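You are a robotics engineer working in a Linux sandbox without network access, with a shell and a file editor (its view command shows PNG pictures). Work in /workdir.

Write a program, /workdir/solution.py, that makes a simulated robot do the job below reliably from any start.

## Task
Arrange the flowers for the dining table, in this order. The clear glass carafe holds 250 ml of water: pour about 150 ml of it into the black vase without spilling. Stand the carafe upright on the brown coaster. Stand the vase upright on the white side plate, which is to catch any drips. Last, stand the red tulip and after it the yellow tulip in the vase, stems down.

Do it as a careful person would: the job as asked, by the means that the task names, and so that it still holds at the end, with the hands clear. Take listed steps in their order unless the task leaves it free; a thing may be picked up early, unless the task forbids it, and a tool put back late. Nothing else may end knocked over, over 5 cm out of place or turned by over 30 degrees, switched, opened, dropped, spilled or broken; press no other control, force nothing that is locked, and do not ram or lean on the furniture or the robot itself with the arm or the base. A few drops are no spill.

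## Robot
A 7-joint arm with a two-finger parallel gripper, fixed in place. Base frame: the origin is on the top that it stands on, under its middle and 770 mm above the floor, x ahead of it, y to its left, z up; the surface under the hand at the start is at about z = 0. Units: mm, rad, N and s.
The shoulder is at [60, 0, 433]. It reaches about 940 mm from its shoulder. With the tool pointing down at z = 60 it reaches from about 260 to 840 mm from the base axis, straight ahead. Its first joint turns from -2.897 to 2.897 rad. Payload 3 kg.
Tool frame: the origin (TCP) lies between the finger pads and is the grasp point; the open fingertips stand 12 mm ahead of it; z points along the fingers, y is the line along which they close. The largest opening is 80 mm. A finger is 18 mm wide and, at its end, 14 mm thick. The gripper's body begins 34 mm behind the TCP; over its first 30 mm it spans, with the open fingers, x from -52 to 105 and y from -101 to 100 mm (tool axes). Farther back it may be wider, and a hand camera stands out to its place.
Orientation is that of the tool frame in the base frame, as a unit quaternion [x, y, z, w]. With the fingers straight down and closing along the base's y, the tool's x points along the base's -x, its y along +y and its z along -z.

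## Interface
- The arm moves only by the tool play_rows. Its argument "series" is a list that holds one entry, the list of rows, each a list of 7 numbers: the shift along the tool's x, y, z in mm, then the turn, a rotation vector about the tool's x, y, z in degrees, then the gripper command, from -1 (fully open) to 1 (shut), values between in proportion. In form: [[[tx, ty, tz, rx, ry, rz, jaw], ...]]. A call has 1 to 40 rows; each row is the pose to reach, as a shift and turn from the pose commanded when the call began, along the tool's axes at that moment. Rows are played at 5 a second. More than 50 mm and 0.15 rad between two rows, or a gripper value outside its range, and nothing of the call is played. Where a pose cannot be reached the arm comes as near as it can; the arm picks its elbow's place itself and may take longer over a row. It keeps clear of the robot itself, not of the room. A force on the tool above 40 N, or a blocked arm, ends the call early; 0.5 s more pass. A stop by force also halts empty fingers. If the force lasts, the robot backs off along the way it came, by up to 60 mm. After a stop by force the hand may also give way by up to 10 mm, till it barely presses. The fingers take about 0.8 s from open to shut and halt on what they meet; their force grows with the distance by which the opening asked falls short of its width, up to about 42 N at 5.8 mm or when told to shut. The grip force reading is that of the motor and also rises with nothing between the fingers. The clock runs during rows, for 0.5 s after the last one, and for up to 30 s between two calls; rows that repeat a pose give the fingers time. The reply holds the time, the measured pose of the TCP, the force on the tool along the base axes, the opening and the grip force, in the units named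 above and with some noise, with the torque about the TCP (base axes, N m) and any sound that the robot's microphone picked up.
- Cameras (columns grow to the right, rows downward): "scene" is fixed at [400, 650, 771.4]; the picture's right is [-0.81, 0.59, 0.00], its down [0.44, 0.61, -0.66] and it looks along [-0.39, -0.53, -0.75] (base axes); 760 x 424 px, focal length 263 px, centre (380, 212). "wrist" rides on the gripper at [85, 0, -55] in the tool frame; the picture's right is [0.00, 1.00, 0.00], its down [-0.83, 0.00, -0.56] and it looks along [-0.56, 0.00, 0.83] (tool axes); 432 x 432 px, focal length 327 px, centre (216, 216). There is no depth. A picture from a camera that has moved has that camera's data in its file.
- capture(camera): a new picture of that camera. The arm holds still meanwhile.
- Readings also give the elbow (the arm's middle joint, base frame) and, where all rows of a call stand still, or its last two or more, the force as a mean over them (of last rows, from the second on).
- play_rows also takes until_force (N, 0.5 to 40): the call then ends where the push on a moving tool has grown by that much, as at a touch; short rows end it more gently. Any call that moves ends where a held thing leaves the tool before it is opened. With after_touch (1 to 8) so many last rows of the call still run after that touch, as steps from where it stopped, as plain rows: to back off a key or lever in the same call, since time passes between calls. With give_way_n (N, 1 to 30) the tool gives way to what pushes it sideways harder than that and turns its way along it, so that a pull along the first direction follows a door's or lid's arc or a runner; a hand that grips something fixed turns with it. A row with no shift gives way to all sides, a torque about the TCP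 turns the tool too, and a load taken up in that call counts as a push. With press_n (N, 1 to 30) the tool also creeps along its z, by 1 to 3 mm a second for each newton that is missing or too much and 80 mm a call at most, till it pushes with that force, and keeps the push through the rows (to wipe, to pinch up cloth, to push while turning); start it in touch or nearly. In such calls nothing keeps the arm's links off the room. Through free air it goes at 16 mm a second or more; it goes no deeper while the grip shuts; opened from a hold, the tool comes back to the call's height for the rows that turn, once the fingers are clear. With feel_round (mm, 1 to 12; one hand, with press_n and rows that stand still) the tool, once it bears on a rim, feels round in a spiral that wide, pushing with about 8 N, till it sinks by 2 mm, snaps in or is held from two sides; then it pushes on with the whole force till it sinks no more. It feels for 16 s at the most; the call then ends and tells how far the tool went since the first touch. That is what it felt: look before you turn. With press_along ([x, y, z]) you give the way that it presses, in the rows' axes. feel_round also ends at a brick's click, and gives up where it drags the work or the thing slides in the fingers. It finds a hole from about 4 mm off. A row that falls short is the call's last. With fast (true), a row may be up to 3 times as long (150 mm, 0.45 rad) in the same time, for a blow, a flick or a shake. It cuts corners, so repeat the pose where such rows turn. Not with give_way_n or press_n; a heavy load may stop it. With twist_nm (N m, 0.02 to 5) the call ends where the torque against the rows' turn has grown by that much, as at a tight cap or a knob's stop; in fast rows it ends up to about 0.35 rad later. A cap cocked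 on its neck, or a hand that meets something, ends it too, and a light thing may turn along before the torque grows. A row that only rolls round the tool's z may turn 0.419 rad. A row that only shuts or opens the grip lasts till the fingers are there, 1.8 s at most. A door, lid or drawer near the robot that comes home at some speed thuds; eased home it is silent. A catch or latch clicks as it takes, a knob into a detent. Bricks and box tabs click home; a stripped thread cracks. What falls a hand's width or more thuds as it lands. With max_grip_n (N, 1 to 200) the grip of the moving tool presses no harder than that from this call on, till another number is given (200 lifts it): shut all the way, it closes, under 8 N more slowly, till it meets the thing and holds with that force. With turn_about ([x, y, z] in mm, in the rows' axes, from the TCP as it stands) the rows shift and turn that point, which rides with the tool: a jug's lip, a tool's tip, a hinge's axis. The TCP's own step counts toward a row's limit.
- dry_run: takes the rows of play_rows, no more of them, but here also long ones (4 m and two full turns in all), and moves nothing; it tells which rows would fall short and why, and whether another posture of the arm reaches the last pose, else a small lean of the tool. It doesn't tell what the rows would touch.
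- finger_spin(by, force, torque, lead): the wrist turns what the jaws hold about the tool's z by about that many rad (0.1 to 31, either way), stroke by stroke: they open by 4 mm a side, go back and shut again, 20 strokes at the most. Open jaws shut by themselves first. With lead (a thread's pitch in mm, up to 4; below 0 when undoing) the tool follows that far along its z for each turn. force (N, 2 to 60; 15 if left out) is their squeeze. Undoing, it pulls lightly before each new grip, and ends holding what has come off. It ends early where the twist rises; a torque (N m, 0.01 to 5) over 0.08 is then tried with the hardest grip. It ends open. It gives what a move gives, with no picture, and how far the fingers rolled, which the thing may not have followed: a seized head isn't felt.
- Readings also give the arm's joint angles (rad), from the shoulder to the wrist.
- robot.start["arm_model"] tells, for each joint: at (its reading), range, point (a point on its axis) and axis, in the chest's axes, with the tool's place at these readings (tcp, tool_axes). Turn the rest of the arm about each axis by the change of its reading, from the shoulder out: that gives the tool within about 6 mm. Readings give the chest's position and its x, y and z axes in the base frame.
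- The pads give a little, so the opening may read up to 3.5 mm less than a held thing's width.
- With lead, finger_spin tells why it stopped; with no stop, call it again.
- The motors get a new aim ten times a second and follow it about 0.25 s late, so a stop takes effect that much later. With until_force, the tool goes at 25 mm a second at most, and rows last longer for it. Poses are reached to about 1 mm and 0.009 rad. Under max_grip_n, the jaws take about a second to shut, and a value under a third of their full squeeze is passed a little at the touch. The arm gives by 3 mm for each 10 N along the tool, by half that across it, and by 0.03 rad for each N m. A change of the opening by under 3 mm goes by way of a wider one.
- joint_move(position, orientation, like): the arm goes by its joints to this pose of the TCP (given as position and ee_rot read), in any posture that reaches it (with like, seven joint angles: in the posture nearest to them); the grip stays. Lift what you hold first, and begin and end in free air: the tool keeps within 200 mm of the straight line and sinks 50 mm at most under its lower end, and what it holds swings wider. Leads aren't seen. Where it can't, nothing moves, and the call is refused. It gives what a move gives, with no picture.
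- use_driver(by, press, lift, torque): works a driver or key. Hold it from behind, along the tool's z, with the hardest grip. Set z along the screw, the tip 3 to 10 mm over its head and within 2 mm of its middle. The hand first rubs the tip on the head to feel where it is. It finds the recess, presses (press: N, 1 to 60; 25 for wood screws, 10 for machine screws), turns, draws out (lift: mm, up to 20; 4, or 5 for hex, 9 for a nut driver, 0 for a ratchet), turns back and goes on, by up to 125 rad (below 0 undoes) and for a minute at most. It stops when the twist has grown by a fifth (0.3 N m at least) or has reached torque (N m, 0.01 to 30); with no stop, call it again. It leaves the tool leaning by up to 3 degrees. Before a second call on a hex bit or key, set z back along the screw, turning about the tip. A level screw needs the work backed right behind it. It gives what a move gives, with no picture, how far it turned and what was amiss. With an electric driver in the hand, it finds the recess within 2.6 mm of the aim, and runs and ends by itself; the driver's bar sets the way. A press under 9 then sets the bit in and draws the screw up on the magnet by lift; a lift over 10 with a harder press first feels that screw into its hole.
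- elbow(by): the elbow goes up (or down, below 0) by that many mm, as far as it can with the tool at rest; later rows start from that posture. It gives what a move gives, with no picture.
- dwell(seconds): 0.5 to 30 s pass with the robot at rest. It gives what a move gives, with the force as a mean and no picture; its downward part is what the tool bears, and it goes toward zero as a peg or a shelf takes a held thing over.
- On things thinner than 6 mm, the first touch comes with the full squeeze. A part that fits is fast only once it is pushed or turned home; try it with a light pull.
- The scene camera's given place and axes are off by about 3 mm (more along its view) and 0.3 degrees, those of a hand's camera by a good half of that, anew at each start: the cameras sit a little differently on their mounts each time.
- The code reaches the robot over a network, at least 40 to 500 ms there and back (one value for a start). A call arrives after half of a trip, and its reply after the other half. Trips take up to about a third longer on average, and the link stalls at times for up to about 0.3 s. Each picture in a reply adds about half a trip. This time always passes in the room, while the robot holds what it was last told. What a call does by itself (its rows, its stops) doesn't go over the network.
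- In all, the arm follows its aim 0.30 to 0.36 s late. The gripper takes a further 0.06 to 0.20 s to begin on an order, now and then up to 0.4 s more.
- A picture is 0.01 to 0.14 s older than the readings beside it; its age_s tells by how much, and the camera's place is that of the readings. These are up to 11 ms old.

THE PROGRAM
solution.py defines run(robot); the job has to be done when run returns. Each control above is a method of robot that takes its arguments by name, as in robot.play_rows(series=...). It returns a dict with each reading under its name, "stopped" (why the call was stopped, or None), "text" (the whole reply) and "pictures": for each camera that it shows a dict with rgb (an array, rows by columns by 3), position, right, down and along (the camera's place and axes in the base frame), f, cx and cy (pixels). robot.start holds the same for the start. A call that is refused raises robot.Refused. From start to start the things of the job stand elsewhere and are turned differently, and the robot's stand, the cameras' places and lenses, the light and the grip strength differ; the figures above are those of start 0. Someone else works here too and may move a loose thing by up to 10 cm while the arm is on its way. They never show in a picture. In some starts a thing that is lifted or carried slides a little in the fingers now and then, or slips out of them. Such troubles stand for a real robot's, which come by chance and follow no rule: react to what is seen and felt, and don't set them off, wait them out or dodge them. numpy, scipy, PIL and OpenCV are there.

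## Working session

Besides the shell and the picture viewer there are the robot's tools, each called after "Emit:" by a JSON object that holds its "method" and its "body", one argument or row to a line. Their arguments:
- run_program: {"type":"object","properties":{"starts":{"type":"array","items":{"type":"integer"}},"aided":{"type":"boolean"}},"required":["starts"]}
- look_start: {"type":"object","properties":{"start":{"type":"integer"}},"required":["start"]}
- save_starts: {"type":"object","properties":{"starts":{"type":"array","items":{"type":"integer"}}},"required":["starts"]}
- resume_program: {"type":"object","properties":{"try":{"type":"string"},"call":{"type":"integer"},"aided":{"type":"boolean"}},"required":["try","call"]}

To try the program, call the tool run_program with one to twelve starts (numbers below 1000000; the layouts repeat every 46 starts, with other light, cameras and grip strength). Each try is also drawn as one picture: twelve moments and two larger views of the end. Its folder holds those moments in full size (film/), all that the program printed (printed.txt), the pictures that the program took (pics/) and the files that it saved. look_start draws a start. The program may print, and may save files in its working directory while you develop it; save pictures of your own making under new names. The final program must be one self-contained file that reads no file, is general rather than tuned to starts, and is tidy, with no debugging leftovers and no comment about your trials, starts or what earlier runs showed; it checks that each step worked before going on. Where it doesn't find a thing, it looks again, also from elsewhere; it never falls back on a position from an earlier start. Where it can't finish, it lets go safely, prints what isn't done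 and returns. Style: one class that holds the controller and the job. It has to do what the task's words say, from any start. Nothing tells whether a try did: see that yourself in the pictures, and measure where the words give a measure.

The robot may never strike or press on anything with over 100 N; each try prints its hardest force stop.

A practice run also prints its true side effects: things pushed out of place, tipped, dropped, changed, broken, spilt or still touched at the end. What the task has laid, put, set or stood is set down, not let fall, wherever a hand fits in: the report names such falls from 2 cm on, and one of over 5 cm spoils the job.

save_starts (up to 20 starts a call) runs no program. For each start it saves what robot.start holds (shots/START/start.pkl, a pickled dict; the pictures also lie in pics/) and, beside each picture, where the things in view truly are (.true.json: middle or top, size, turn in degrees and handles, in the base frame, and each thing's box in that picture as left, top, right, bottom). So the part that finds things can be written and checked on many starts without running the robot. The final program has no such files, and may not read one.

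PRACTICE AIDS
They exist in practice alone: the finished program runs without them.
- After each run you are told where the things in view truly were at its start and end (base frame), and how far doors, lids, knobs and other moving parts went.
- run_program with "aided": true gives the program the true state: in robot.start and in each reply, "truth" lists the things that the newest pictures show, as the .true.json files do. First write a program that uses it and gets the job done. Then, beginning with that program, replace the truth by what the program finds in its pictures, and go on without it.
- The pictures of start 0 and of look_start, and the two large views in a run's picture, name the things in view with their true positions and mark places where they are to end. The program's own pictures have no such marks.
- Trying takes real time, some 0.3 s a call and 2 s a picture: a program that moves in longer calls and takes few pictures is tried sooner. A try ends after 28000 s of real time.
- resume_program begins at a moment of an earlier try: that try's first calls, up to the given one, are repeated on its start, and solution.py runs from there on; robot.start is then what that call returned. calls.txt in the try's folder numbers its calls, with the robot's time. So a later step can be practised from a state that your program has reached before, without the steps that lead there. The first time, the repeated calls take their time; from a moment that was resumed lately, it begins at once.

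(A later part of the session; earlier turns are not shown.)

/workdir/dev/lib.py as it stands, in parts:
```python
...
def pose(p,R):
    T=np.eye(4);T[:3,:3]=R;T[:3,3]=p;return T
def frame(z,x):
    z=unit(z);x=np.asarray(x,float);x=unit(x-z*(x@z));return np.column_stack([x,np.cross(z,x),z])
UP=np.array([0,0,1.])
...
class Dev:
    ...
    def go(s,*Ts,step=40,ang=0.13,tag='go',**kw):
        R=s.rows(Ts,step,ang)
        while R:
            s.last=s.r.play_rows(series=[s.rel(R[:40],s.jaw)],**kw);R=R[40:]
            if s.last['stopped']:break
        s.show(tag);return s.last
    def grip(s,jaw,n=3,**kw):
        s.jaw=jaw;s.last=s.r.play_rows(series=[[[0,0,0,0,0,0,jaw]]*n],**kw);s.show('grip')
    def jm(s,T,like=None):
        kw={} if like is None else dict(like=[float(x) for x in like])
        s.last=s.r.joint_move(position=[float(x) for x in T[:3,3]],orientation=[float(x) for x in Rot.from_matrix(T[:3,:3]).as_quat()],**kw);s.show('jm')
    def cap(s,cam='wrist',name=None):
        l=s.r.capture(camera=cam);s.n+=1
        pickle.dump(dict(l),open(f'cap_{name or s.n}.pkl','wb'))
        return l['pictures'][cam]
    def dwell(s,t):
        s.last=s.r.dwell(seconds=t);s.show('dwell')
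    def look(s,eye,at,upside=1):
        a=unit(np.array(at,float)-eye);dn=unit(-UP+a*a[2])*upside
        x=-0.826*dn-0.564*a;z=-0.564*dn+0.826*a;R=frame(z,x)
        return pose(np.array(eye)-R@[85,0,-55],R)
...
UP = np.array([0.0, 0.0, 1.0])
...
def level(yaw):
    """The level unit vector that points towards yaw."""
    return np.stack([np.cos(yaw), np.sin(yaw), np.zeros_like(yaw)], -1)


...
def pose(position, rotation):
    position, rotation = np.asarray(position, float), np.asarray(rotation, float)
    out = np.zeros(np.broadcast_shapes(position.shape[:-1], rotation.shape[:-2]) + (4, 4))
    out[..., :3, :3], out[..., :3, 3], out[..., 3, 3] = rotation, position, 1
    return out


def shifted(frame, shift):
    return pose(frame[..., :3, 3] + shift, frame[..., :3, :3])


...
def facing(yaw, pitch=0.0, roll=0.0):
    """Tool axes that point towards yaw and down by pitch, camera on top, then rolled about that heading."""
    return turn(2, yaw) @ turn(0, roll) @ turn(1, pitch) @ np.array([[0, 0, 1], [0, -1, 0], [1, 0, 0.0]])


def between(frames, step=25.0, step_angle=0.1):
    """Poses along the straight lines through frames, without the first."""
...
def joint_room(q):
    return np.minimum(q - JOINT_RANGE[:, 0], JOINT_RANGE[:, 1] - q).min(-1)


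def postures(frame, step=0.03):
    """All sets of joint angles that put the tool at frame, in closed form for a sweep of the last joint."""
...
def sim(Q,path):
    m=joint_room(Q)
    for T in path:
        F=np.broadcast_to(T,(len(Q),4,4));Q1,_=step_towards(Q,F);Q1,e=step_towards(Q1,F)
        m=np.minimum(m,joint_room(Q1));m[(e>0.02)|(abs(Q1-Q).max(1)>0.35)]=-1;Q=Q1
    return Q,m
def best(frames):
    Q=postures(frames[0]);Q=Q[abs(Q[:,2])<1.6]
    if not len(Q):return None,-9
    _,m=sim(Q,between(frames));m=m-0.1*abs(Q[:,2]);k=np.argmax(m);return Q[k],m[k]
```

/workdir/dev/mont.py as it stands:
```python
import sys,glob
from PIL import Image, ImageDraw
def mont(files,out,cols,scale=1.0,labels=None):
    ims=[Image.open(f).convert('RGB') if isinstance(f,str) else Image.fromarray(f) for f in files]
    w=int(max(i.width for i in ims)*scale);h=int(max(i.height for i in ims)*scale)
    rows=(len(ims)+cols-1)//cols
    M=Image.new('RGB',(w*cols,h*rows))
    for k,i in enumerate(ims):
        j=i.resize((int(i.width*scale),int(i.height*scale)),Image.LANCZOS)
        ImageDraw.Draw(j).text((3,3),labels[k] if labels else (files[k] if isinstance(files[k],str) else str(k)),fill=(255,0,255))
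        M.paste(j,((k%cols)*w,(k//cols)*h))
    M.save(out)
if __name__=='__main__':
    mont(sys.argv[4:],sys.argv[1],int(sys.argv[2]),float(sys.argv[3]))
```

Emit:
{"method": "run_program", "body": {
  "starts": [0],
  "aided": true
}}

```text
start 0: the program ran to its end; ended at 174 s after 122 calls; force stops 0; side effects: none; picture: runs/005_start0/film.png
truly, at the start (base frame, mm): carafe middle [447.0, 385.0, 125.0], turned 135.0 degrees; vase middle [342.0, 187.0, 100.0], turned -123.0 degrees; coaster middle [46.0, 342.0, 3.0], turned -127.0 degrees; side plate top [235.0, -100.0, 6.0], turned 51.0 degrees; tulip middle [665.0, 156.0, 8.0], turned -45.0 degrees; tulip middle [744.0, 78.0, 9.0], turned -45.0 degrees
truly, at the end (base frame, mm): carafe middle [447.0, 385.0, 125.0], turned 135.0 degrees; vase middle [299.0, 169.0, 100.0], turned -131.0 degrees; coaster middle [46.0, 342.0, 3.0], turned -127.0 degrees; side plate top [235.0, -100.0, 6.0], turned 51.0 degrees; tulip middle [665.0, 156.0, 8.0], turned -45.0 degrees; tulip middle [744.0, 78.0, 9.0], turned -45.0 degrees; side plate middle [235.0, -100.0, 10.0], turned 51.0 degrees
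.0 q [0.372, -0.309, 0.243, 2.71, 0.093, 0.904, 1.511] 
grip t 143.9 p [351.9, 201.6, 309.5] F [-0.4, 0.3, 0.6] M [0.0, 0.01, -0.01] w 40.2 g 0.1 q [0.37, -0.307, 0.241, 2.709, 0.093, 0.906, 1.51] 
go t 145.0 p [351.1, 200.2, 248.8] F [0.1, 0.4, -0.5] M [0.03, 0.02, -0.02] w 40.2 g 0.1 q [0.351, -0.143, 0.262, 2.749, 0.056, 0.71, 1.541] 
go t 146.0 p [351.3, 202.8, 248.8] F [0.0, -0.2, 1.0] M [-0.01, 0.02, 0.02] w 40.2 g 0.1 q [0.354, -0.143, 0.264, 2.751, 0.061, 0.702, 1.532] 
go t 150.1 p [345.3, 197.7, 180.9] F [0.3, 0.4, 0.8] M [-0.01, 0.03, 0.02] w 40.2 g 0.1 q [0.335, 0.073, 0.26, 2.768, -0.028, 0.483, 1.6] 
grip t 152.4 p [345.4, 197.9, 181.6] F [1.8, 1.3, 2.5] M [0.44, -0.7, -0.01] w 8.0 g 41.9 q [0.335, 0.065, 0.26, 2.786, -0.028, 0.449, 1.602] 
   weigh [1.89, 1.27, 2.48] [0.42, -0.73, 0.02] [345.4, 197.9, 181.6] 8.0 154.1
[{'name': 'vase', 'centre': [313.0, 176.0, 100.0], 'size': [135.0, 131.0, 199.0], 'yaw': -130.0, 'tilt': 1, 'foot_top_z': [0.0, 201.0]}]
go t 156.2 p [345.5, 199.3, 220.6] F [-0.6, -0.7, -8.2] M [0.15, -0.3, 0.01] w 6.5 g 42.2 q [0.342, -0.07, 0.274, 2.775, 0.038, 0.607, 1.559] 
   weigh [-0.04, 0.17, -8.25] [0.21, -0.33, -0.01] [345.6, 199.2, 220.4] 6.5 158.8
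[{'name': 'vase', 'centre': [308.0, 173.0, 142.0], 'size': [135.0, 131.0, 199.0], 'yaw': -130.0, 'tilt': 5, 'foot_top_z': [35.0, 249.0]}]
   weigh [0.02, 0.03, -8.17] [0.22, -0.32, 0.0] [345.6, 199.2, 220.4] 6.5 164.9
[{'name': 'vase', 'centre': [308.0, 173.0, 142.0], 'size': [135.0, 131.0, 199.0], 'yaw': -130.0, 'tilt': 5, 'foot_top_z': [35.0, 249.0]}]
go t 167.8 p [345.6, 198.3, 182.2] F [0.6, 0.3, -6.9] M [0.2, -0.32, 0.01] w 6.5 g 42.6 q [0.332, 0.068, 0.265, 2.768, -0.033, 0.489, 1.609] stopped in row 9: the force on the tool changed by as much as was asked; the commanded pose now lies on the row's line, as far along as the tool got
   weigh [-0.05, -0.26, -7.09] [0.16, -0.33, -0.01] [345.6, 198.4, 182.2] 6.5 169.5
[{'name': 'vase', 'centre': [308.0, 172.0, 104.0], 'size': [135.0, 131.0, 199.0], 'yaw': -130.0, 'tilt': 6, 'foot_top_z': [-3.0, 212.0]}]
grip t 171.8 p [345.3, 198.3, 182.0] F [-1.9, -0.1, -0.1] M [0.01, 0.0, -0.04] w 39.8 g 0.8 q [0.332, 0.07, 0.265, 2.768, -0.035, 0.487, 1.611] 
go t 173.6 p [352.9, 200.7, 250.4] F [0.0, 0.4, -0.9] M [-0.01, 0.01, 0.02] w 39.8 g 0.1 q [0.34, -0.145, 0.271, 2.745, 0.065, 0.714, 1.532] 
[{'name': 'vase', 'centre': [299.0, 169.0, 100.0], 'size': [135.0, 131.0, 199.0], 'yaw': -131.0, 'tilt': 0, 'foot_top_z': [0.0, 199.0]}]
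```

```bash
cd /workdir; R=$(ls -d runs/* | tail -1); sed -e "s/'size': \[[^]]*\], //; s/'name': //" $R/printed.txt | cut -c1-190 ; ls $R/pics | grep wrist.png | tr '\n' ' '; python3 dev/mont.py dev/m.png 4 1.1 $(ls $R/pics/*wrist.png | sed -n 2,9p)
```

```text
jm t 3.4 p [611.8, 88.2, 328.3] F [0.5, -1.0, 1.3] M [0.02, -0.01, -0.04] w 80.1 g 0.0 q [-0.119, 1.248, 0.22, 0.63, 0.513, 2.58, 0.7] 
jm t 5.1 p [559.7, 108.1, 184.8] F [-0.1, 0.6, 0.5] M [0.01, -0.02, 0.0] w 80.1 g 0.1 q [-0.113, 1.529, 0.243, 0.649, 0.532, 2.574, 0.67] 
jm t 8.0 p [489.0, 187.1, 379.0] F [0.5, -0.4, 0.5] M [0.03, 0.02, -0.01] w 80.1 g 0.1 q [0.244, 0.454, 0.045, 1.648, 0.26, 2.033, 0.286] 
===== 20 187 40 0 [342. 187.   0.]
jm t 11.1 p [386.5, 216.6, 314.5] F [0.4, -0.4, 0.0] M [-0.01, 0.03, 0.02] w 80.1 g 0.0 q [0.679, -0.096, -0.093, 2.461, -0.012, 1.126, 1.574] 
grip t 12.9 p [386.6, 216.6, 314.5] F [0.6, -0.2, -0.1] M [0.01, 0.01, 0.0] w 40.4 g 0.0 q [0.679, -0.096, -0.091, 2.461, -0.012, 1.126, 1.574] 
go t 14.1 p [386.7, 217.8, 254.6] F [1.0, 0.4, 0.0] M [0.0, -0.02, -0.01] w 40.4 g 0.1 q [0.674, 0.033, -0.084, 2.496, 0.0, 0.963, 1.566] 
go t 15.0 p [385.8, 217.2, 254.7] F [0.3, 0.3, -0.1] M [0.01, 0.04, -0.01] w 40.4 g 0.1 q [0.672, 0.03, -0.084, 2.501, 0.0, 0.962, 1.566] 
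go t 18.8 p [375.9, 209.5, 187.5] F [0.3, -0.4, -0.1] M [-0.03, -0.01, -0.01] w 40.4 g 0.0 q [0.663, 0.173, -0.075, 2.555, 0.017, 0.757, 1.548] 
grip t 21.2 p [376.1, 209.5, 187.7] F [-0.8, 1.0, 0.2] M [0.38, -0.37, 0.03] w 9.1 g 42.1 q [0.66, 0.168, -0.073, 2.564, 0.028, 0.742, 1.536] 
   weigh [0.09, 1.31, 0.07] [0.37, -0.38, 0.02] [376.1, 209.5, 187.7] 9.1 22.8
[{'vase', 'centre': [343.0, 187.0, 100.0], 'yaw': -123.0, 'tilt': 0, 'foot_top_z': [0.0, 200.0]}]
go t 24.8 p [374.9, 209.2, 227.2] F [-0.4, 0.7, -8.6] M [0.2, -0.36, 0.01] w 8.2 g 41.8 q [0.66, 0.061, -0.073, 2.557, 0.014, 0.866, 1.548] 
   weigh [0.1, -0.03, -8.0] [0.2, -0.37, -0.03] [375.4, 210.1, 226.7] 8.2 27.5
[{'vase', 'centre': [336.0, 182.0, 143.0], 'yaw': -123.0, 'tilt': 6, 'foot_top_z': [35.0, 251.0]}]
   weigh [0.01, -0.02, -7.95] [0.24, -0.35, 0.03] [375.4, 210.1, 226.7] 8.2 33.6
[{'vase', 'centre': [336.0, 182.0, 143.0], 'yaw': -123.0, 'tilt': 6, 'foot_top_z': [35.0, 251.0]}]
go t 36.4 p [376.5, 210.1, 188.3] F [-0.3, -0.6, -6.7] M [0.22, -0.31, -0.01] w 8.2 g 41.8 q [0.654, 0.173, -0.066, 2.548, 0.017, 0.766, 1.548] stopped in row 9: the force on the tool change
   weigh [-0.03, -0.15, -6.97] [0.21, -0.28, 0.0] [376.5, 210.1, 188.3] 8.2 38.1
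[{'vase', 'centre': [337.0, 183.0, 104.0], 'yaw': -123.0, 'tilt': 6, 'foot_top_z': [-4.0, 212.0]}]
grip t 40.5 p [375.9, 209.2, 188.4] F [-1.1, -1.6, -0.2] M [0.0, 0.03, 0.02] w 40.6 g 0.4 q [0.654, 0.171, -0.068, 2.552, 0.017, 0.766, 1.548] 
go t 42.2 p [387.0, 216.4, 255.2] F [-0.4, -0.7, 0.2] M [-0.05, 0.01, -0.05] w 40.1 g 0.0 q [0.651, 0.03, -0.065, 2.501, 0.002, 0.96, 1.559] 
[{'vase', 'centre': [329.0, 177.0, 100.0], 'yaw': -123.0, 'tilt': 0, 'foot_top_z': [0.0, 199.0]}]
===== 0 187 40 0 [329. 177.   0.]
jm t 44.3 p [362.4, 199.5, 316.9] F [-0.1, -0.6, 0.1] M [0.0, 0.04, 0.0] w 40.1 g 0.0 q [0.63, -0.382, -0.051, 2.8, -0.033, 0.728, 1.585] 
grip t 45.7 p [362.4, 199.6, 316.8] F [-0.7, 0.1, 0.3] M [-0.02, 0.0, 0.02] w 40.1 g 0.2 q [0.63, -0.382, -0.051, 2.798, -0.031, 0.73, 1.585] 
go t 46.9 p [361.9, 200.4, 256.0] F [0.5, -0.1, -0.2] M [-0.01, -0.02, 0.03] w 40.1 g 0.1 q [0.627, -0.206, -0.045, 2.845, -0.019, 0.501, 1.576] 
go t 47.8 p [362.1, 198.8, 256.8] F [0.2, 0.4, 0.0] M [0.01, 0.02, -0.02] w 40.1 g 0.0 q [0.625, -0.211, -0.047, 2.847, -0.019, 0.504, 1.573] 
go t 51.6 p [362.4, 198.7, 187.9] F [0.4, -1.2, -0.4] M [0.03, 0.0, 0.0] w 40.1 g 0.1 q [0.623, 0.044, -0.04, 2.838, -0.003, 0.265, 1.562] 
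grip t 54.0 p [361.8, 198.4, 187.8] F [-2.5, -1.5, 0.7] M [-0.46, 0.68, 0.02] w 10.5 g 42.1 q [0.623, 0.045, -0.04, 2.824, -0.003, 0.3, 1.562] 
   weigh [-1.61, -1.37, 0.24] [-0.44, 0.7, 0.03] [361.9, 198.4, 187.8] 10.5 55.6
[{'vase', 'centre': [329.0, 176.0, 100.0], 'yaw': -123.0, 'tilt': 0, 'foot_top_z': [0.0, 200.0]}]
go t 57.6 p [361.2, 198.2, 227.2] F [-0.5, 0.3, -7.3] M [0.1, -0.09, 0.01] w 7.9 g 41.8 q [0.616, -0.11, -0.037, 2.854, -0.003, 0.398, 1.559] 
   weigh [0.01, -0.06, -8.14] [0.08, -0.13, 0.0] [361.2, 198.2, 227.1] 7.9 60.3
[{'vase', 'centre': [344.0, 187.0, 134.0], 'yaw': -122.0, 'tilt': 12, 'foot_top_z': [18.0, 249.0]}]
   weigh [-0.01, -0.05, -8.06] [0.05, -0.13, 0.01] [361.2, 198.2, 227.1] 7.9 66.4
[{'vase', 'centre': [344.0, 187.0, 134.0], 'yaw': -122.0, 'tilt': 12, 'foot_top_z': [18.0, 249.0]}]
go t 68.8 p [361.8, 198.4, 200.8] F [0.3, -0.8, -7.0] M [0.06, -0.1, 0.03] w 7.9 g 41.9 q [0.614, -0.009, -0.033, 2.845, 0.002, 0.309, 1.559] stopped in row 8: the force on the tool changed 
   weigh [-0.17, 0.26, -7.68] [0.08, -0.11, 0.02] [361.6, 198.5, 201.6] 7.9 70.4
[{'vase', 'centre': [344.0, 187.0, 108.0], 'yaw': -122.0, 'tilt': 11, 'foot_top_z': [-7.0, 224.0]}]
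grip t 72.8 p [362.0, 198.3, 201.7] F [1.6, 1.1, 0.5] M [0.03, 0.01, -0.02] w 40.2 g 0.8 q [0.614, -0.01, -0.033, 2.845, -0.002, 0.312, 1.559] 
go t 74.4 p [361.7, 198.6, 256.4] F [0.0, 0.3, 0.5] M [0.03, -0.02, 0.02] w 40.1 g 0.1 q [0.604, -0.208, -0.024, 2.843, -0.01, 0.511, 1.567] 
[{'vase', 'centre': [364.0, 201.0, 101.0], 'yaw': -122.0, 'tilt': 2, 'foot_top_z': [-1.0, 203.0]}]
===== 32 189 41 0 [361. 200.   0.]
jm t 77.0 p [412.5, 234.8, 312.7] F [-0.8, -0.8, 0.3] M [-0.02, 0.02, -0.03] w 40.1 g 0.1 q [0.6, 0.126, -0.012, 2.196, -0.003, 1.381, 1.564] 
grip t 78.3 p [412.4, 234.8, 312.8] F [0.7, -0.8, 0.8] M [0.02, -0.01, 0.01] w 40.1 g 0.1 q [0.6, 0.124, -0.012, 2.196, -0.003, 1.379, 1.564] 
go t 79.5 p [413.5, 236.1, 251.5] F [-0.1, 0.2, 0.9] M [0.0, -0.02, 0.02] w 40.1 g 0.0 q [0.532, 0.239, 0.056, 2.224, -0.012, 1.239, 1.583] 
go t 80.5 p [413.3, 233.8, 253.5] F [0.7, 0.7, 0.0] M [0.04, 0.02, 0.0] w 40.1 g 0.1 q [0.532, 0.23, 0.056, 2.231, -0.017, 1.239, 1.574] 
go t 84.4 p [394.0, 223.5, 190.1] F [0.4, 0.5, 0.1] M [0.0, -0.01, 0.01] w 40.1 g 0.0 q [0.534, 0.319, 0.056, 2.313, -0.021, 1.068, 1.585] 
grip t 86.8 p [394.5, 223.4, 190.0] F [0.1, 0.3, -0.4] M [0.3, -0.46, 0.0] w 10.2 g 41.9 q [0.532, 0.311, 0.056, 2.325, -0.019, 1.047, 1.588] 
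   weigh [0.75, 0.32, -0.08] [0.26, -0.44, -0.01] [394.5, 223.5, 190.0] 10.2 88.5
[{'vase', 'centre': [355.0, 198.0, 103.0], 'yaw': -126.0, 'tilt': 4, 'foot_top_z': [-2.0, 208.0]}]
go t 90.4 p [394.4, 223.1, 228.9] F [0.7, -0.5, -7.7] M [0.25, -0.41, 0.0] w 9.1 g 41.7 q [0.529, 0.227, 0.058, 2.318, -0.012, 1.15, 1.581] 
   weigh [-0.11, -0.01, -7.93] [0.25, -0.34, 0.01] [394.2, 223.0, 229.3] 9.1 93.1
[{'vase', 'centre': [349.0, 194.0, 145.0], 'yaw': -126.0, 'tilt': 8, 'foot_top_z': [35.0, 256.0]}]
   weigh [0.06, -0.06, -8.16] [0.27, -0.41, 0.01] [394.2, 223.0, 229.3] 9.1 99.2
[{'vase', 'centre': [349.0, 194.0, 145.0], 'yaw': -126.0, 'tilt': 8, 'foot_top_z': [34.0, 256.0]}]
go t 102.0 p [393.4, 223.1, 189.8] F [-0.5, 0.8, -6.6] M [0.3, -0.42, 0.0] w 9.0 g 41.9 q [0.531, 0.318, 0.058, 2.318, -0.016, 1.063, 1.583] stopped in row 9: the force on the tool changed b
   weigh [0.27, 0.29, -7.08] [0.26, -0.46, -0.02] [393.4, 223.1, 189.8] 9.1 103.7
[{'vase', 'centre': [348.0, 194.0, 106.0], 'yaw': -126.0, 'tilt': 8, 'foot_top_z': [-5.0, 217.0]}]
grip t 106.1 p [393.1, 223.0, 189.8] F [-0.9, -2.9, 1.7] M [0.01, 0.02, 0.0] w 40.2 g 1.4 q [0.531, 0.318, 0.058, 2.318, -0.016, 1.065, 1.585] 
go t 107.8 p [412.9, 235.8, 252.9] F [1.0, -0.5, -0.1] M [-0.03, 0.02, -0.02] w 39.8 g 0.0 q [0.531, 0.236, 0.061, 2.224, -0.017, 1.243, 1.578] 
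[{'vase', 'centre': [335.0, 187.0, 100.0], 'yaw': -127.0, 'tilt': 0, 'foot_top_z': [0.0, 199.0]}]
===== 20 187 40 25 [335. 187.   0.]
jm t 109.9 p [387.9, 202.2, 311.3] F [-0.4, 0.5, -0.2] M [0.0, 0.03, -0.01] w 39.8 g 0.1 q [0.169, -0.068, 0.223, 2.461, 0.403, 1.203, 1.206] 
grip t 111.2 p [387.8, 202.2, 311.1] F [1.3, -0.3, 0.0] M [-0.02, -0.01, -0.01] w 39.8 g 0.0 q [0.171, -0.066, 0.222, 2.459, 0.401, 1.204, 1.208] 
go t 112.4 p [386.7, 202.3, 250.7] F [0.0, -0.8, 0.4] M [-0.01, 0.04, 0.05] w 39.8 g 0.0 q [0.178, 0.066, 0.23, 2.492, 0.41, 1.044, 1.182] 
go t 113.4 p [388.5, 202.5, 250.8] F [0.6, 0.4, -0.1] M [-0.04, -0.01, -0.04] w 39.8 g 0.2 q [0.178, 0.068, 0.229, 2.491, 0.41, 1.04, 1.169] 
go t 117.1 p [368.8, 208.6, 187.6] F [0.1, 0.7, -0.2] M [0.01, 0.0, 0.01] w 39.8 g 0.1 q [0.202, 0.208, 0.248, 2.534, 0.443, 0.862, 1.141] 
grip t 119.4 p [369.3, 208.8, 187.9] F [0.5, 1.1, -0.7] M [0.37, -0.52, -0.02] w 9.4 g 41.6 q [0.201, 0.199, 0.251, 2.545, 0.461, 0.841, 1.127] 
   weigh [0.47, 1.06, 0.55] [0.37, -0.54, -0.02] [369.3, 208.8, 187.9] 9.4 121.1
[{'vase', 'centre': [336.0, 186.0, 100.0], 'yaw': -125.0, 'tilt': 0, 'foot_top_z': [0.0, 200.0]}]
go t 123.1 p [369.3, 208.5, 228.1] F [0.1, 0.7, -8.0] M [0.22, -0.36, 0.03] w 8.1 g 41.7 q [0.197, 0.091, 0.246, 2.543, 0.445, 0.963, 1.168] 
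   weigh [0.22, 0.05, -8.18] [0.24, -0.34, 0.01] [369.7, 208.5, 227.9] 8.1 125.7
[{'vase', 'centre': [327.0, 181.0, 145.0], 'yaw': -126.0, 'tilt': 8, 'foot_top_z': [34.0, 256.0]}]
   weigh [0.0, 0.01, -8.06] [0.23, -0.35, 0.02] [369.7, 208.5, 227.9] 8.1 131.8
[{'vase', 'centre': [327.0, 181.0, 145.0], 'yaw': -126.0, 'tilt': 8, 'foot_top_z': [34.0, 256.0]}]
go t 134.7 p [369.5, 209.8, 188.4] F [-0.1, 0.0, -7.6] M [0.23, -0.37, 0.0] w 8.1 g 42.1 q [0.204, 0.208, 0.246, 2.531, 0.449, 0.864, 1.145] stopped in row 9: the force on the tool changed b
   weigh [0.17, -0.25, -7.43] [0.22, -0.38, 0.0] [369.6, 209.8, 188.4] 8.1 136.3
[{'vase', 'centre': [327.0, 182.0, 106.0], 'yaw': -126.0, 'tilt': 8, 'foot_top_z': [-5.0, 216.0]}]
grip t 138.7 p [368.7, 209.3, 188.5] F [-2.4, -0.3, -0.3] M [-0.01, 0.0, -0.01] w 40.0 g 1.0 q [0.204, 0.208, 0.246, 2.532, 0.449, 0.866, 1.145] 
go t 140.5 p [389.3, 202.3, 249.9] F [-0.1, 0.2, -0.6] M [0.0, 0.0, -0.02] w 40.2 g 0.0 q [0.18, 0.073, 0.225, 2.487, 0.41, 1.038, 1.168] 
[{'vase', 'centre': [315.0, 177.0, 100.0], 'yaw': -129.0, 'tilt': 0, 'foot_top_z': [0.0, 199.0]}]
===== 10 180 37 0 [315. 177.   0.]
jm t 142.5 p [351.8, 201.6, 309.6] F [0.5, -0.9, 0.3] M [0.01, 0.02, -0.01] w 40.2 g 0.0 q [0.372, -0.309, 0.243, 2.71, 0.093, 0.904, 1.511] 
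grip t 143.9 p [351.9, 201.6, 309.5] F [-0.4, 0.3, 0.6] M [0.0, 0.01, -0.01] w 40.2 g 0.1 q [0.37, -0.307, 0.241, 2.709, 0.093, 0.906, 1.51] 
go t 145.0 p [351.1, 200.2, 248.8] F [0.1, 0.4, -0.5] M [0.03, 0.02, -0.02] w 40.2 g 0.1 q [0.351, -0.143, 0.262, 2.749, 0.056, 0.71, 1.541] 
go t 146.0 p [351.3, 202.8, 248.8] F [0.0, -0.2, 1.0] M [-0.01, 0.02, 0.02] w 40.2 g 0.1 q [0.354, -0.143, 0.264, 2.751, 0.061, 0.702, 1.532] 
go t 150.1 p [345.3, 197.7, 180.9] F [0.3, 0.4, 0.8] M [-0.01, 0.03, 0.02] w 40.2 g 0.1 q [0.335, 0.073, 0.26, 2.768, -0.028, 0.483, 1.6] 
grip t 152.4 p [345.4, 197.9, 181.6] F [1.8, 1.3, 2.5] M [0.44, -0.7, -0.01] w 8.0 g 41.9 q [0.335, 0.065, 0.26, 2.786, -0.028, 0.449, 1.602] 
   weigh [1.89, 1.27, 2.48] [0.42, -0.73, 0.02] [345.4, 197.9, 181.6] 8.0 154.1
[{'vase', 'centre': [313.0, 176.0, 100.0], 'yaw': -130.0, 'tilt': 1, 'foot_top_z': [0.0, 201.0]}]
go t 156.2 p [345.5, 199.3, 220.6] F [-0.6, -0.7, -8.2] M [0.15, -0.3, 0.01] w 6.5 g 42.2 q [0.342, -0.07, 0.274, 2.775, 0.038, 0.607, 1.559] 
   weigh [-0.04, 0.17, -8.25] [0.21, -0.33, -0.01] [345.6, 199.2, 220.4] 6.5 158.8
[{'vase', 'centre': [308.0, 173.0, 142.0], 'yaw': -130.0, 'tilt': 5, 'foot_top_z': [35.0, 249.0]}]
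   weigh [0.02, 0.03, -8.17] [0.22, -0.32, 0.0] [345.6, 199.2, 220.4] 6.5 164.9
[{'vase', 'centre': [308.0, 173.0, 142.0], 'yaw': -130.0, 'tilt': 5, 'foot_top_z': [35.0, 249.0]}]
go t 167.8 p [345.6, 198.3, 182.2] F [0.6, 0.3, -6.9] M [0.2, -0.32, 0.01] w 6.5 g 42.6 q [0.332, 0.068, 0.265, 2.768, -0.033, 0.489, 1.609] stopped in row 9: the force on the tool changed b
   weigh [-0.05, -0.26, -7.09] [0.16, -0.33, -0.01] [345.6, 198.4, 182.2] 6.5 169.5
[{'vase', 'centre': [308.0, 172.0, 104.0], 'yaw': -130.0, 'tilt': 6, 'foot_top_z': [-3.0, 212.0]}]
grip t 171.8 p [345.3, 198.3, 182.0] F [-1.9, -0.1, -0.1] M [0.01, 0.0, -0.04] w 39.8 g 0.8 q [0.332, 0.07, 0.265, 2.768, -0.035, 0.487, 1.611] 
go t 173.6 p [352.9, 200.7, 250.4] F [0.0, 0.4, -0.9] M [-0.01, 0.01, 0.02] w 39.8 g 0.1 q [0.34, -0.145, 0.271, 2.745, 0.065, 0.714, 1.532] 
[{'vase', 'centre': [299.0, 169.0, 100.0], 'yaw': -131.0, 'tilt': 0, 'foot_top_z': [0.0, 199.0]}]
000_wrist.png 003_wrist.png 005_wrist.png 008_wrist.png 015_wrist.png 017_wrist.png 025_wrist.png 041_wrist.png 043_wrist.png 051_wrist.png 067_wrist.png 069_wrist.png 077_wrist.png 092_wrist.png 095_wrist.png 102_wrist.png 116_wrist.png 119_wrist.png 126_wrist.png 
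```

View /workdir/dev/m.png

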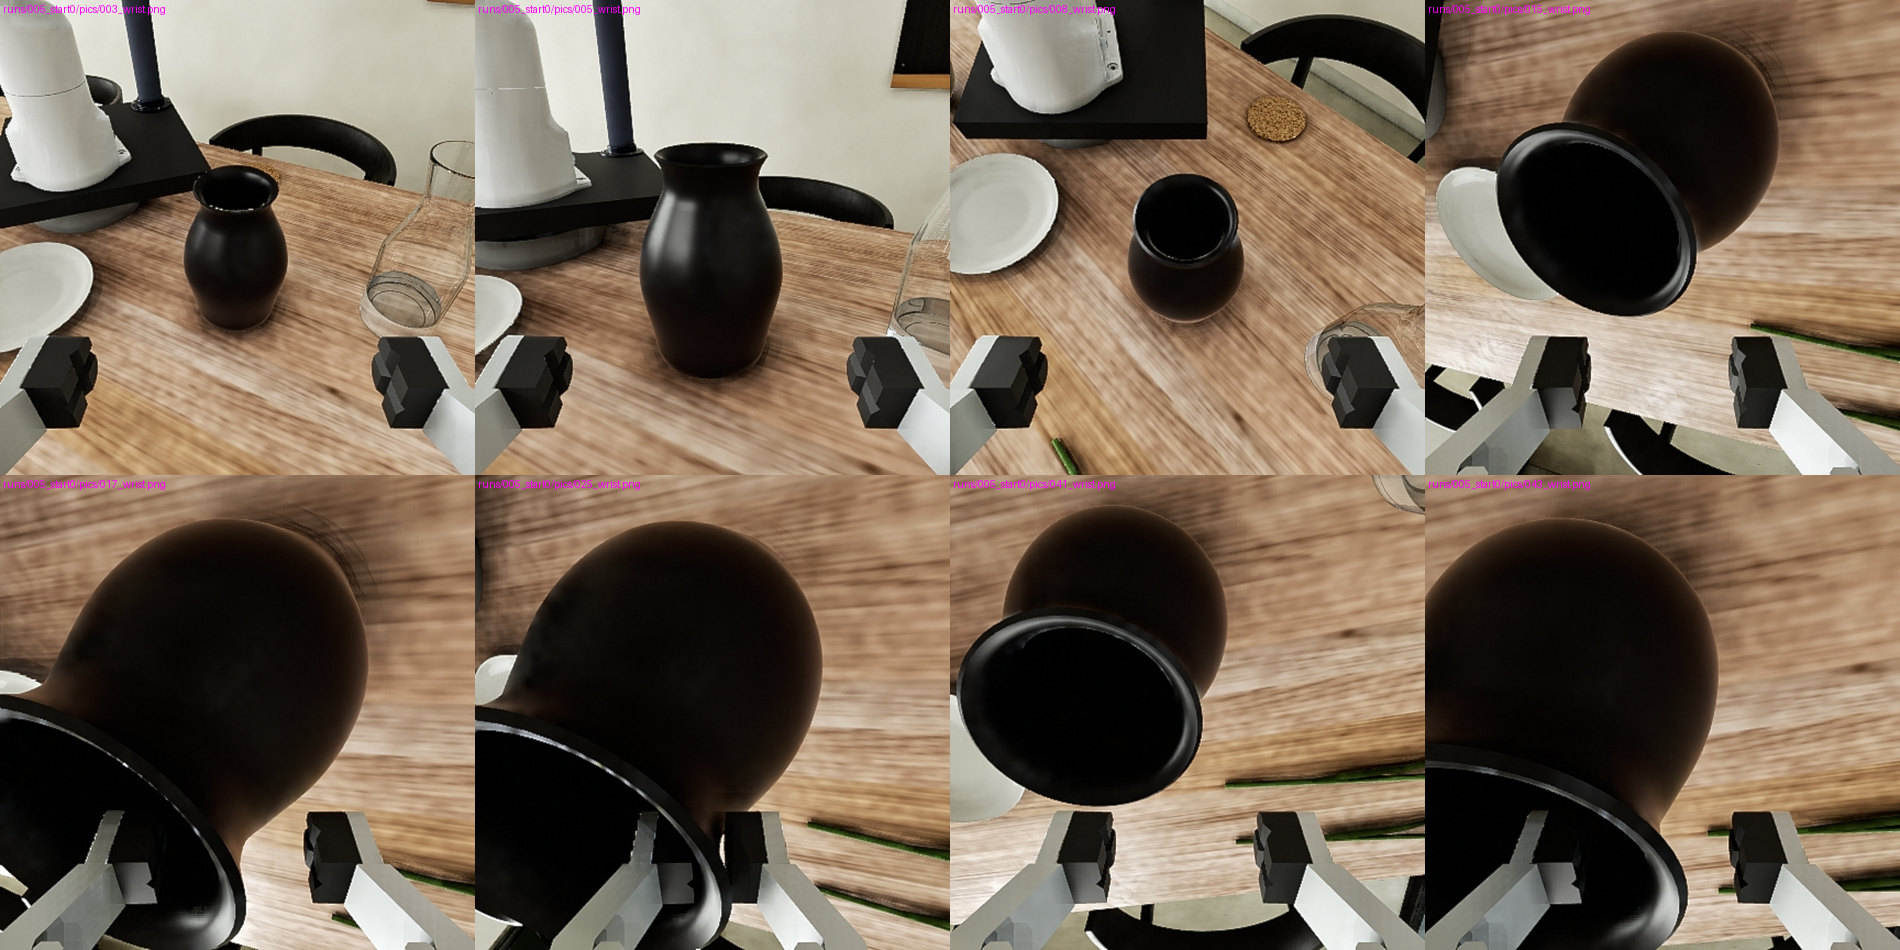

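```bash
cd /workdir
cat dev/lib.py > solution.py; cat >> solution.py <<'E'
def run(robot):
    d=Dev(robot);d.show=lambda tag='':print(tag,d.last['clock'],d.last['position'],d.last['force'],d.last['gripper_width'],d.last['grasp_force'],(d.last['stopped'] or '')[:60])
    def thing(n):
        l=robot.capture(camera='scene');return [(t['centre'],t['yaw'],t['tilt']) for t in l['truth'] if t['name']==n and 'centre' in t]
    def weigh(t=2):
        d.last=robot.dwell(seconds=t);print('   weigh',d.last['mean force'],d.last['moment'],d.last['position'],d.last['gripper_width'],d.last['clock']);return d.last['mean force'][2]
    def near(T):
        Q=postures(T);q=np.array(d.last['joint angles']);return Q[np.argmin(np.linalg.norm(Q-q,axis=1)+3*np.maximum(0,0.25-joint_room(Q))+0.5*abs(Q[:,2]))]
    th={t['name']:np.array(t.get('centre',t.get('top'))) for t in d.truth[::-1] if t['name']!='vase' or 'centre' in t}
    v=th['vase']*[1,1,0];t=th['tulip']*[1,1,0];h=level(0.0);n=level(np.pi/2)
    for eye,tg in ((t+UP*400-h*60,t),(t+UP*200+h*30,t+h*70),(t+UP*200-h*90,t-h*70),(t-n*330+UP*170,t)):
        T=d.look(eye,tg);d.jm(T,near(T));d.cap()
    d.go(shifted(d.T(),UP*200))
    R=frame(-UP,h)
    G=pose(t+h*70+UP*14,R);P=shifted(G,UP*120)
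    d.jm(shifted(P,UP*150),best([shifted(P,UP*150),G])[0]);d.grip(0,3);d.go(P);d.go(P);d.cap(name='over')
    d.go(shifted(G,UP*12),step=15);d.cap();d.go(shifted(G,-UP*8),step=3,until_force=3);d.go(shifted(d.T(),UP*1.5));d.cap(name='down')
    d.grip(1,5);d.cap(name='shut');print(thing('tulip'))
    d.go(shifted(d.T(),UP*80),step=10);weigh(4);d.cap(name='lift');print(thing('tulip'))
    d.go(shifted(d.T(),UP*380),step=30)
    Ts=[pose(v+UP*500,facing(np.radians(y))) for y in range(0,360,20)];T0=d.T();q=np.array([d.last['joint angles']])
    ms=[sim(q,between([T0,T,shifted(T,-UP*230)]))[1][0] for T in Ts];print(np.array(ms));T=Ts[int(np.argmax(ms))]
    d.go(T,step=25,ang=0.08);d.go(T);d.cap(name='up');print(thing('tulip'))
E
```

```text
(no output)
```

Emit:
{"method": "run_program", "body": {
  "starts": [5],
  "aided": true
}}

```text
start 5: the program ran to its end; ended at 58 s after 31 calls; force stops 1, the hardest at 40 N; side effects: tulip is still touched; picture: runs/006_start5/film.png
truly, at the start (base frame, mm): carafe middle [284.0, 458.0, 125.0], turned 35.0 degrees; vase middle [484.0, 316.0, 100.0], turned 102.0 degrees; coaster middle [102.0, 565.0, 3.0], turned 149.0 degrees; side plate top [40.0, 299.0, 6.0], turned -22.0 degrees; tulip middle [531.0, 90.0, 8.0], turned -90.0 degrees; tulip middle [531.0, -21.0, 9.0], turned -90.0 degrees
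truly, at the end (base frame, mm): vase middle [484.0, 316.0, 100.0], turned 102.0 degrees; coaster middle [102.0, 565.0, 3.0], turned 149.0 degrees; side plate top [40.0, 299.0, 6.0], turned -22.0 degrees; tulip middle [489.0, 307.0, 429.0], turned -151.0 degrees; tulip middle [531.0, -21.0, 9.0], turned -90.0 degrees
jm 4.3 [446.0, 89.9, 301.7] [0.2, -0.2, -0.2] 80.1 0.0 
jm 7.1 [541.1, 89.8, 100.4] [-0.6, -0.5, 0.2] 80.1 0.1 
jm 9.1 [411.3, 89.5, 103.2] [0.4, 0.0, -0.2] 80.1 0.1 
jm 15.4 [530.9, -174.9, 92.6] [-0.2, 0.0, 0.3] 80.1 0.1 
go 17.9 [532.6, -174.3, 293.5] [-0.1, 0.2, 0.1] 80.1 0.0 
jm 23.7 [601.0, 90.1, 284.1] [-0.5, 0.2, 0.8] 80.1 0.1 
grip 25.7 [601.1, 90.1, 284.2] [0.6, -1.1, 0.7] 40.0 0.2 
go 27.4 [599.5, 91.3, 132.7] [0.1, -0.2, 0.2] 40.0 0.1 
go 28.5 [601.7, 89.7, 134.6] [0.1, -0.4, 1.3] 40.0 0.0 
go 31.5 [601.5, 90.6, 27.1] [0.1, 0.1, -0.5] 40.0 0.0 
go 34.2 [601.5, 89.7, 12.3] [-0.6, 0.4, 0.4] 40.0 0.0 stopped in row 8: the force on the tool changed by as much a
go 35.3 [601.4, 89.4, 14.0] [-0.3, -0.6, -0.2] 40.0 0.1 
grip 37.1 [603.5, 90.8, 22.0] [-1.0, -0.3, 1.8] 6.4 32.6 stopped in row 2: the force on the tool passed its limit at 
[([533.0, 92.0, 14.0], -87.0, 85), ([531.0, -21.0, 9.0], -90.0, 88)]
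go 40.5 [603.9, 90.8, 101.9] [-0.4, 0.5, -0.5] 6.3 32.5 
   weigh [0.0, 0.03, -0.27] [-0.03, 0.04, 0.01] [603.9, 91.0, 101.7] 6.4 45.2
[([533.0, 93.0, 93.0], -87.0, 84), ([531.0, -21.0, 9.0], -90.0, 88)]
go 49.5 [601.7, 92.0, 480.4] [-0.2, 0.1, -1.2] 6.4 33.2 
[-0.09 -1.23 -2.89 -2.57 -2.4  -2.25 -2.1  -1.96 -1.83 -1.73 -1.   -1.    0.04  0.31  0.48  0.38  0.18 -0.05]
go 55.9 [485.1, 316.6, 499.2] [-1.3, 0.5, -0.2] 6.4 32.7 
go 57.0 [484.6, 315.6, 499.9] [0.8, -0.7, -0.9] 6.4 33.3 
[([489.0, 307.0, 429.0], -151.0, 6), ([531.0, -21.0, 9.0], -90.0, 88)]
```

```bash
cd /workdir; R=$(ls -d runs/* | tail -1); cat $R/printed.txt | cut -c1-190 |head -20; tail -3 $R/calls.txt; python3 dev/mont.py dev/m.png 4 1.1 $(ls $R/pics/*wrist.png | sed -n 2,13p)
```

```text
jm 4.3 [446.0, 89.9, 301.7] [0.2, -0.2, -0.2] 80.1 0.0 
jm 7.1 [541.1, 89.8, 100.4] [-0.6, -0.5, 0.2] 80.1 0.1 
jm 9.1 [411.3, 89.5, 103.2] [0.4, 0.0, -0.2] 80.1 0.1 
jm 15.4 [530.9, -174.9, 92.6] [-0.2, 0.0, 0.3] 80.1 0.1 
go 17.9 [532.6, -174.3, 293.5] [-0.1, 0.2, 0.1] 80.1 0.0 
jm 23.7 [601.0, 90.1, 284.1] [-0.5, 0.2, 0.8] 80.1 0.1 
grip 25.7 [601.1, 90.1, 284.2] [0.6, -1.1, 0.7] 40.0 0.2 
go 27.4 [599.5, 91.3, 132.7] [0.1, -0.2, 0.2] 40.0 0.1 
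go 28.5 [601.7, 89.7, 134.6] [0.1, -0.4, 1.3] 40.0 0.0 
go 31.5 [601.5, 90.6, 27.1] [0.1, 0.1, -0.5] 40.0 0.0 
go 34.2 [601.5, 89.7, 12.3] [-0.6, 0.4, 0.4] 40.0 0.0 stopped in row 8: the force on the tool changed by as much a
go 35.3 [601.4, 89.4, 14.0] [-0.3, -0.6, -0.2] 40.0 0.1 
grip 37.1 [603.5, 90.8, 22.0] [-1.0, -0.3, 1.8] 6.4 32.6 stopped in row 2: the force on the tool passed its limit at 
[([533.0, 92.0, 14.0], -87.0, 85), ([531.0, -21.0, 9.0], -90.0, 88)]
go 40.5 [603.9, 90.8, 101.9] [-0.4, 0.5, -0.5] 6.3 32.5 
   weigh [0.0, 0.03, -0.27] [-0.03, 0.04, 0.01] [603.9, 91.0, 101.7] 6.4 45.2
[([533.0, 93.0, 93.0], -87.0, 84), ([531.0, -21.0, 9.0], -90.0, 88)]
go 49.5 [601.7, 92.0, 480.4] [-0.2, 0.1, -1.2] 6.4 33.2 
[-0.09 -1.23 -2.89 -2.57 -2.4  -2.25 -2.1  -1.96 -1.83 -1.73 -1.   -1.    0.04  0.31  0.48  0.38  0.18 -0.05]
go 55.9 [485.1, 316.6, 499.2] [-1.3, 0.5, -0.2] 6.4 32.7 
29 57.0 s play_rows
30 57.2 s capture
31 57.7 s capture
```

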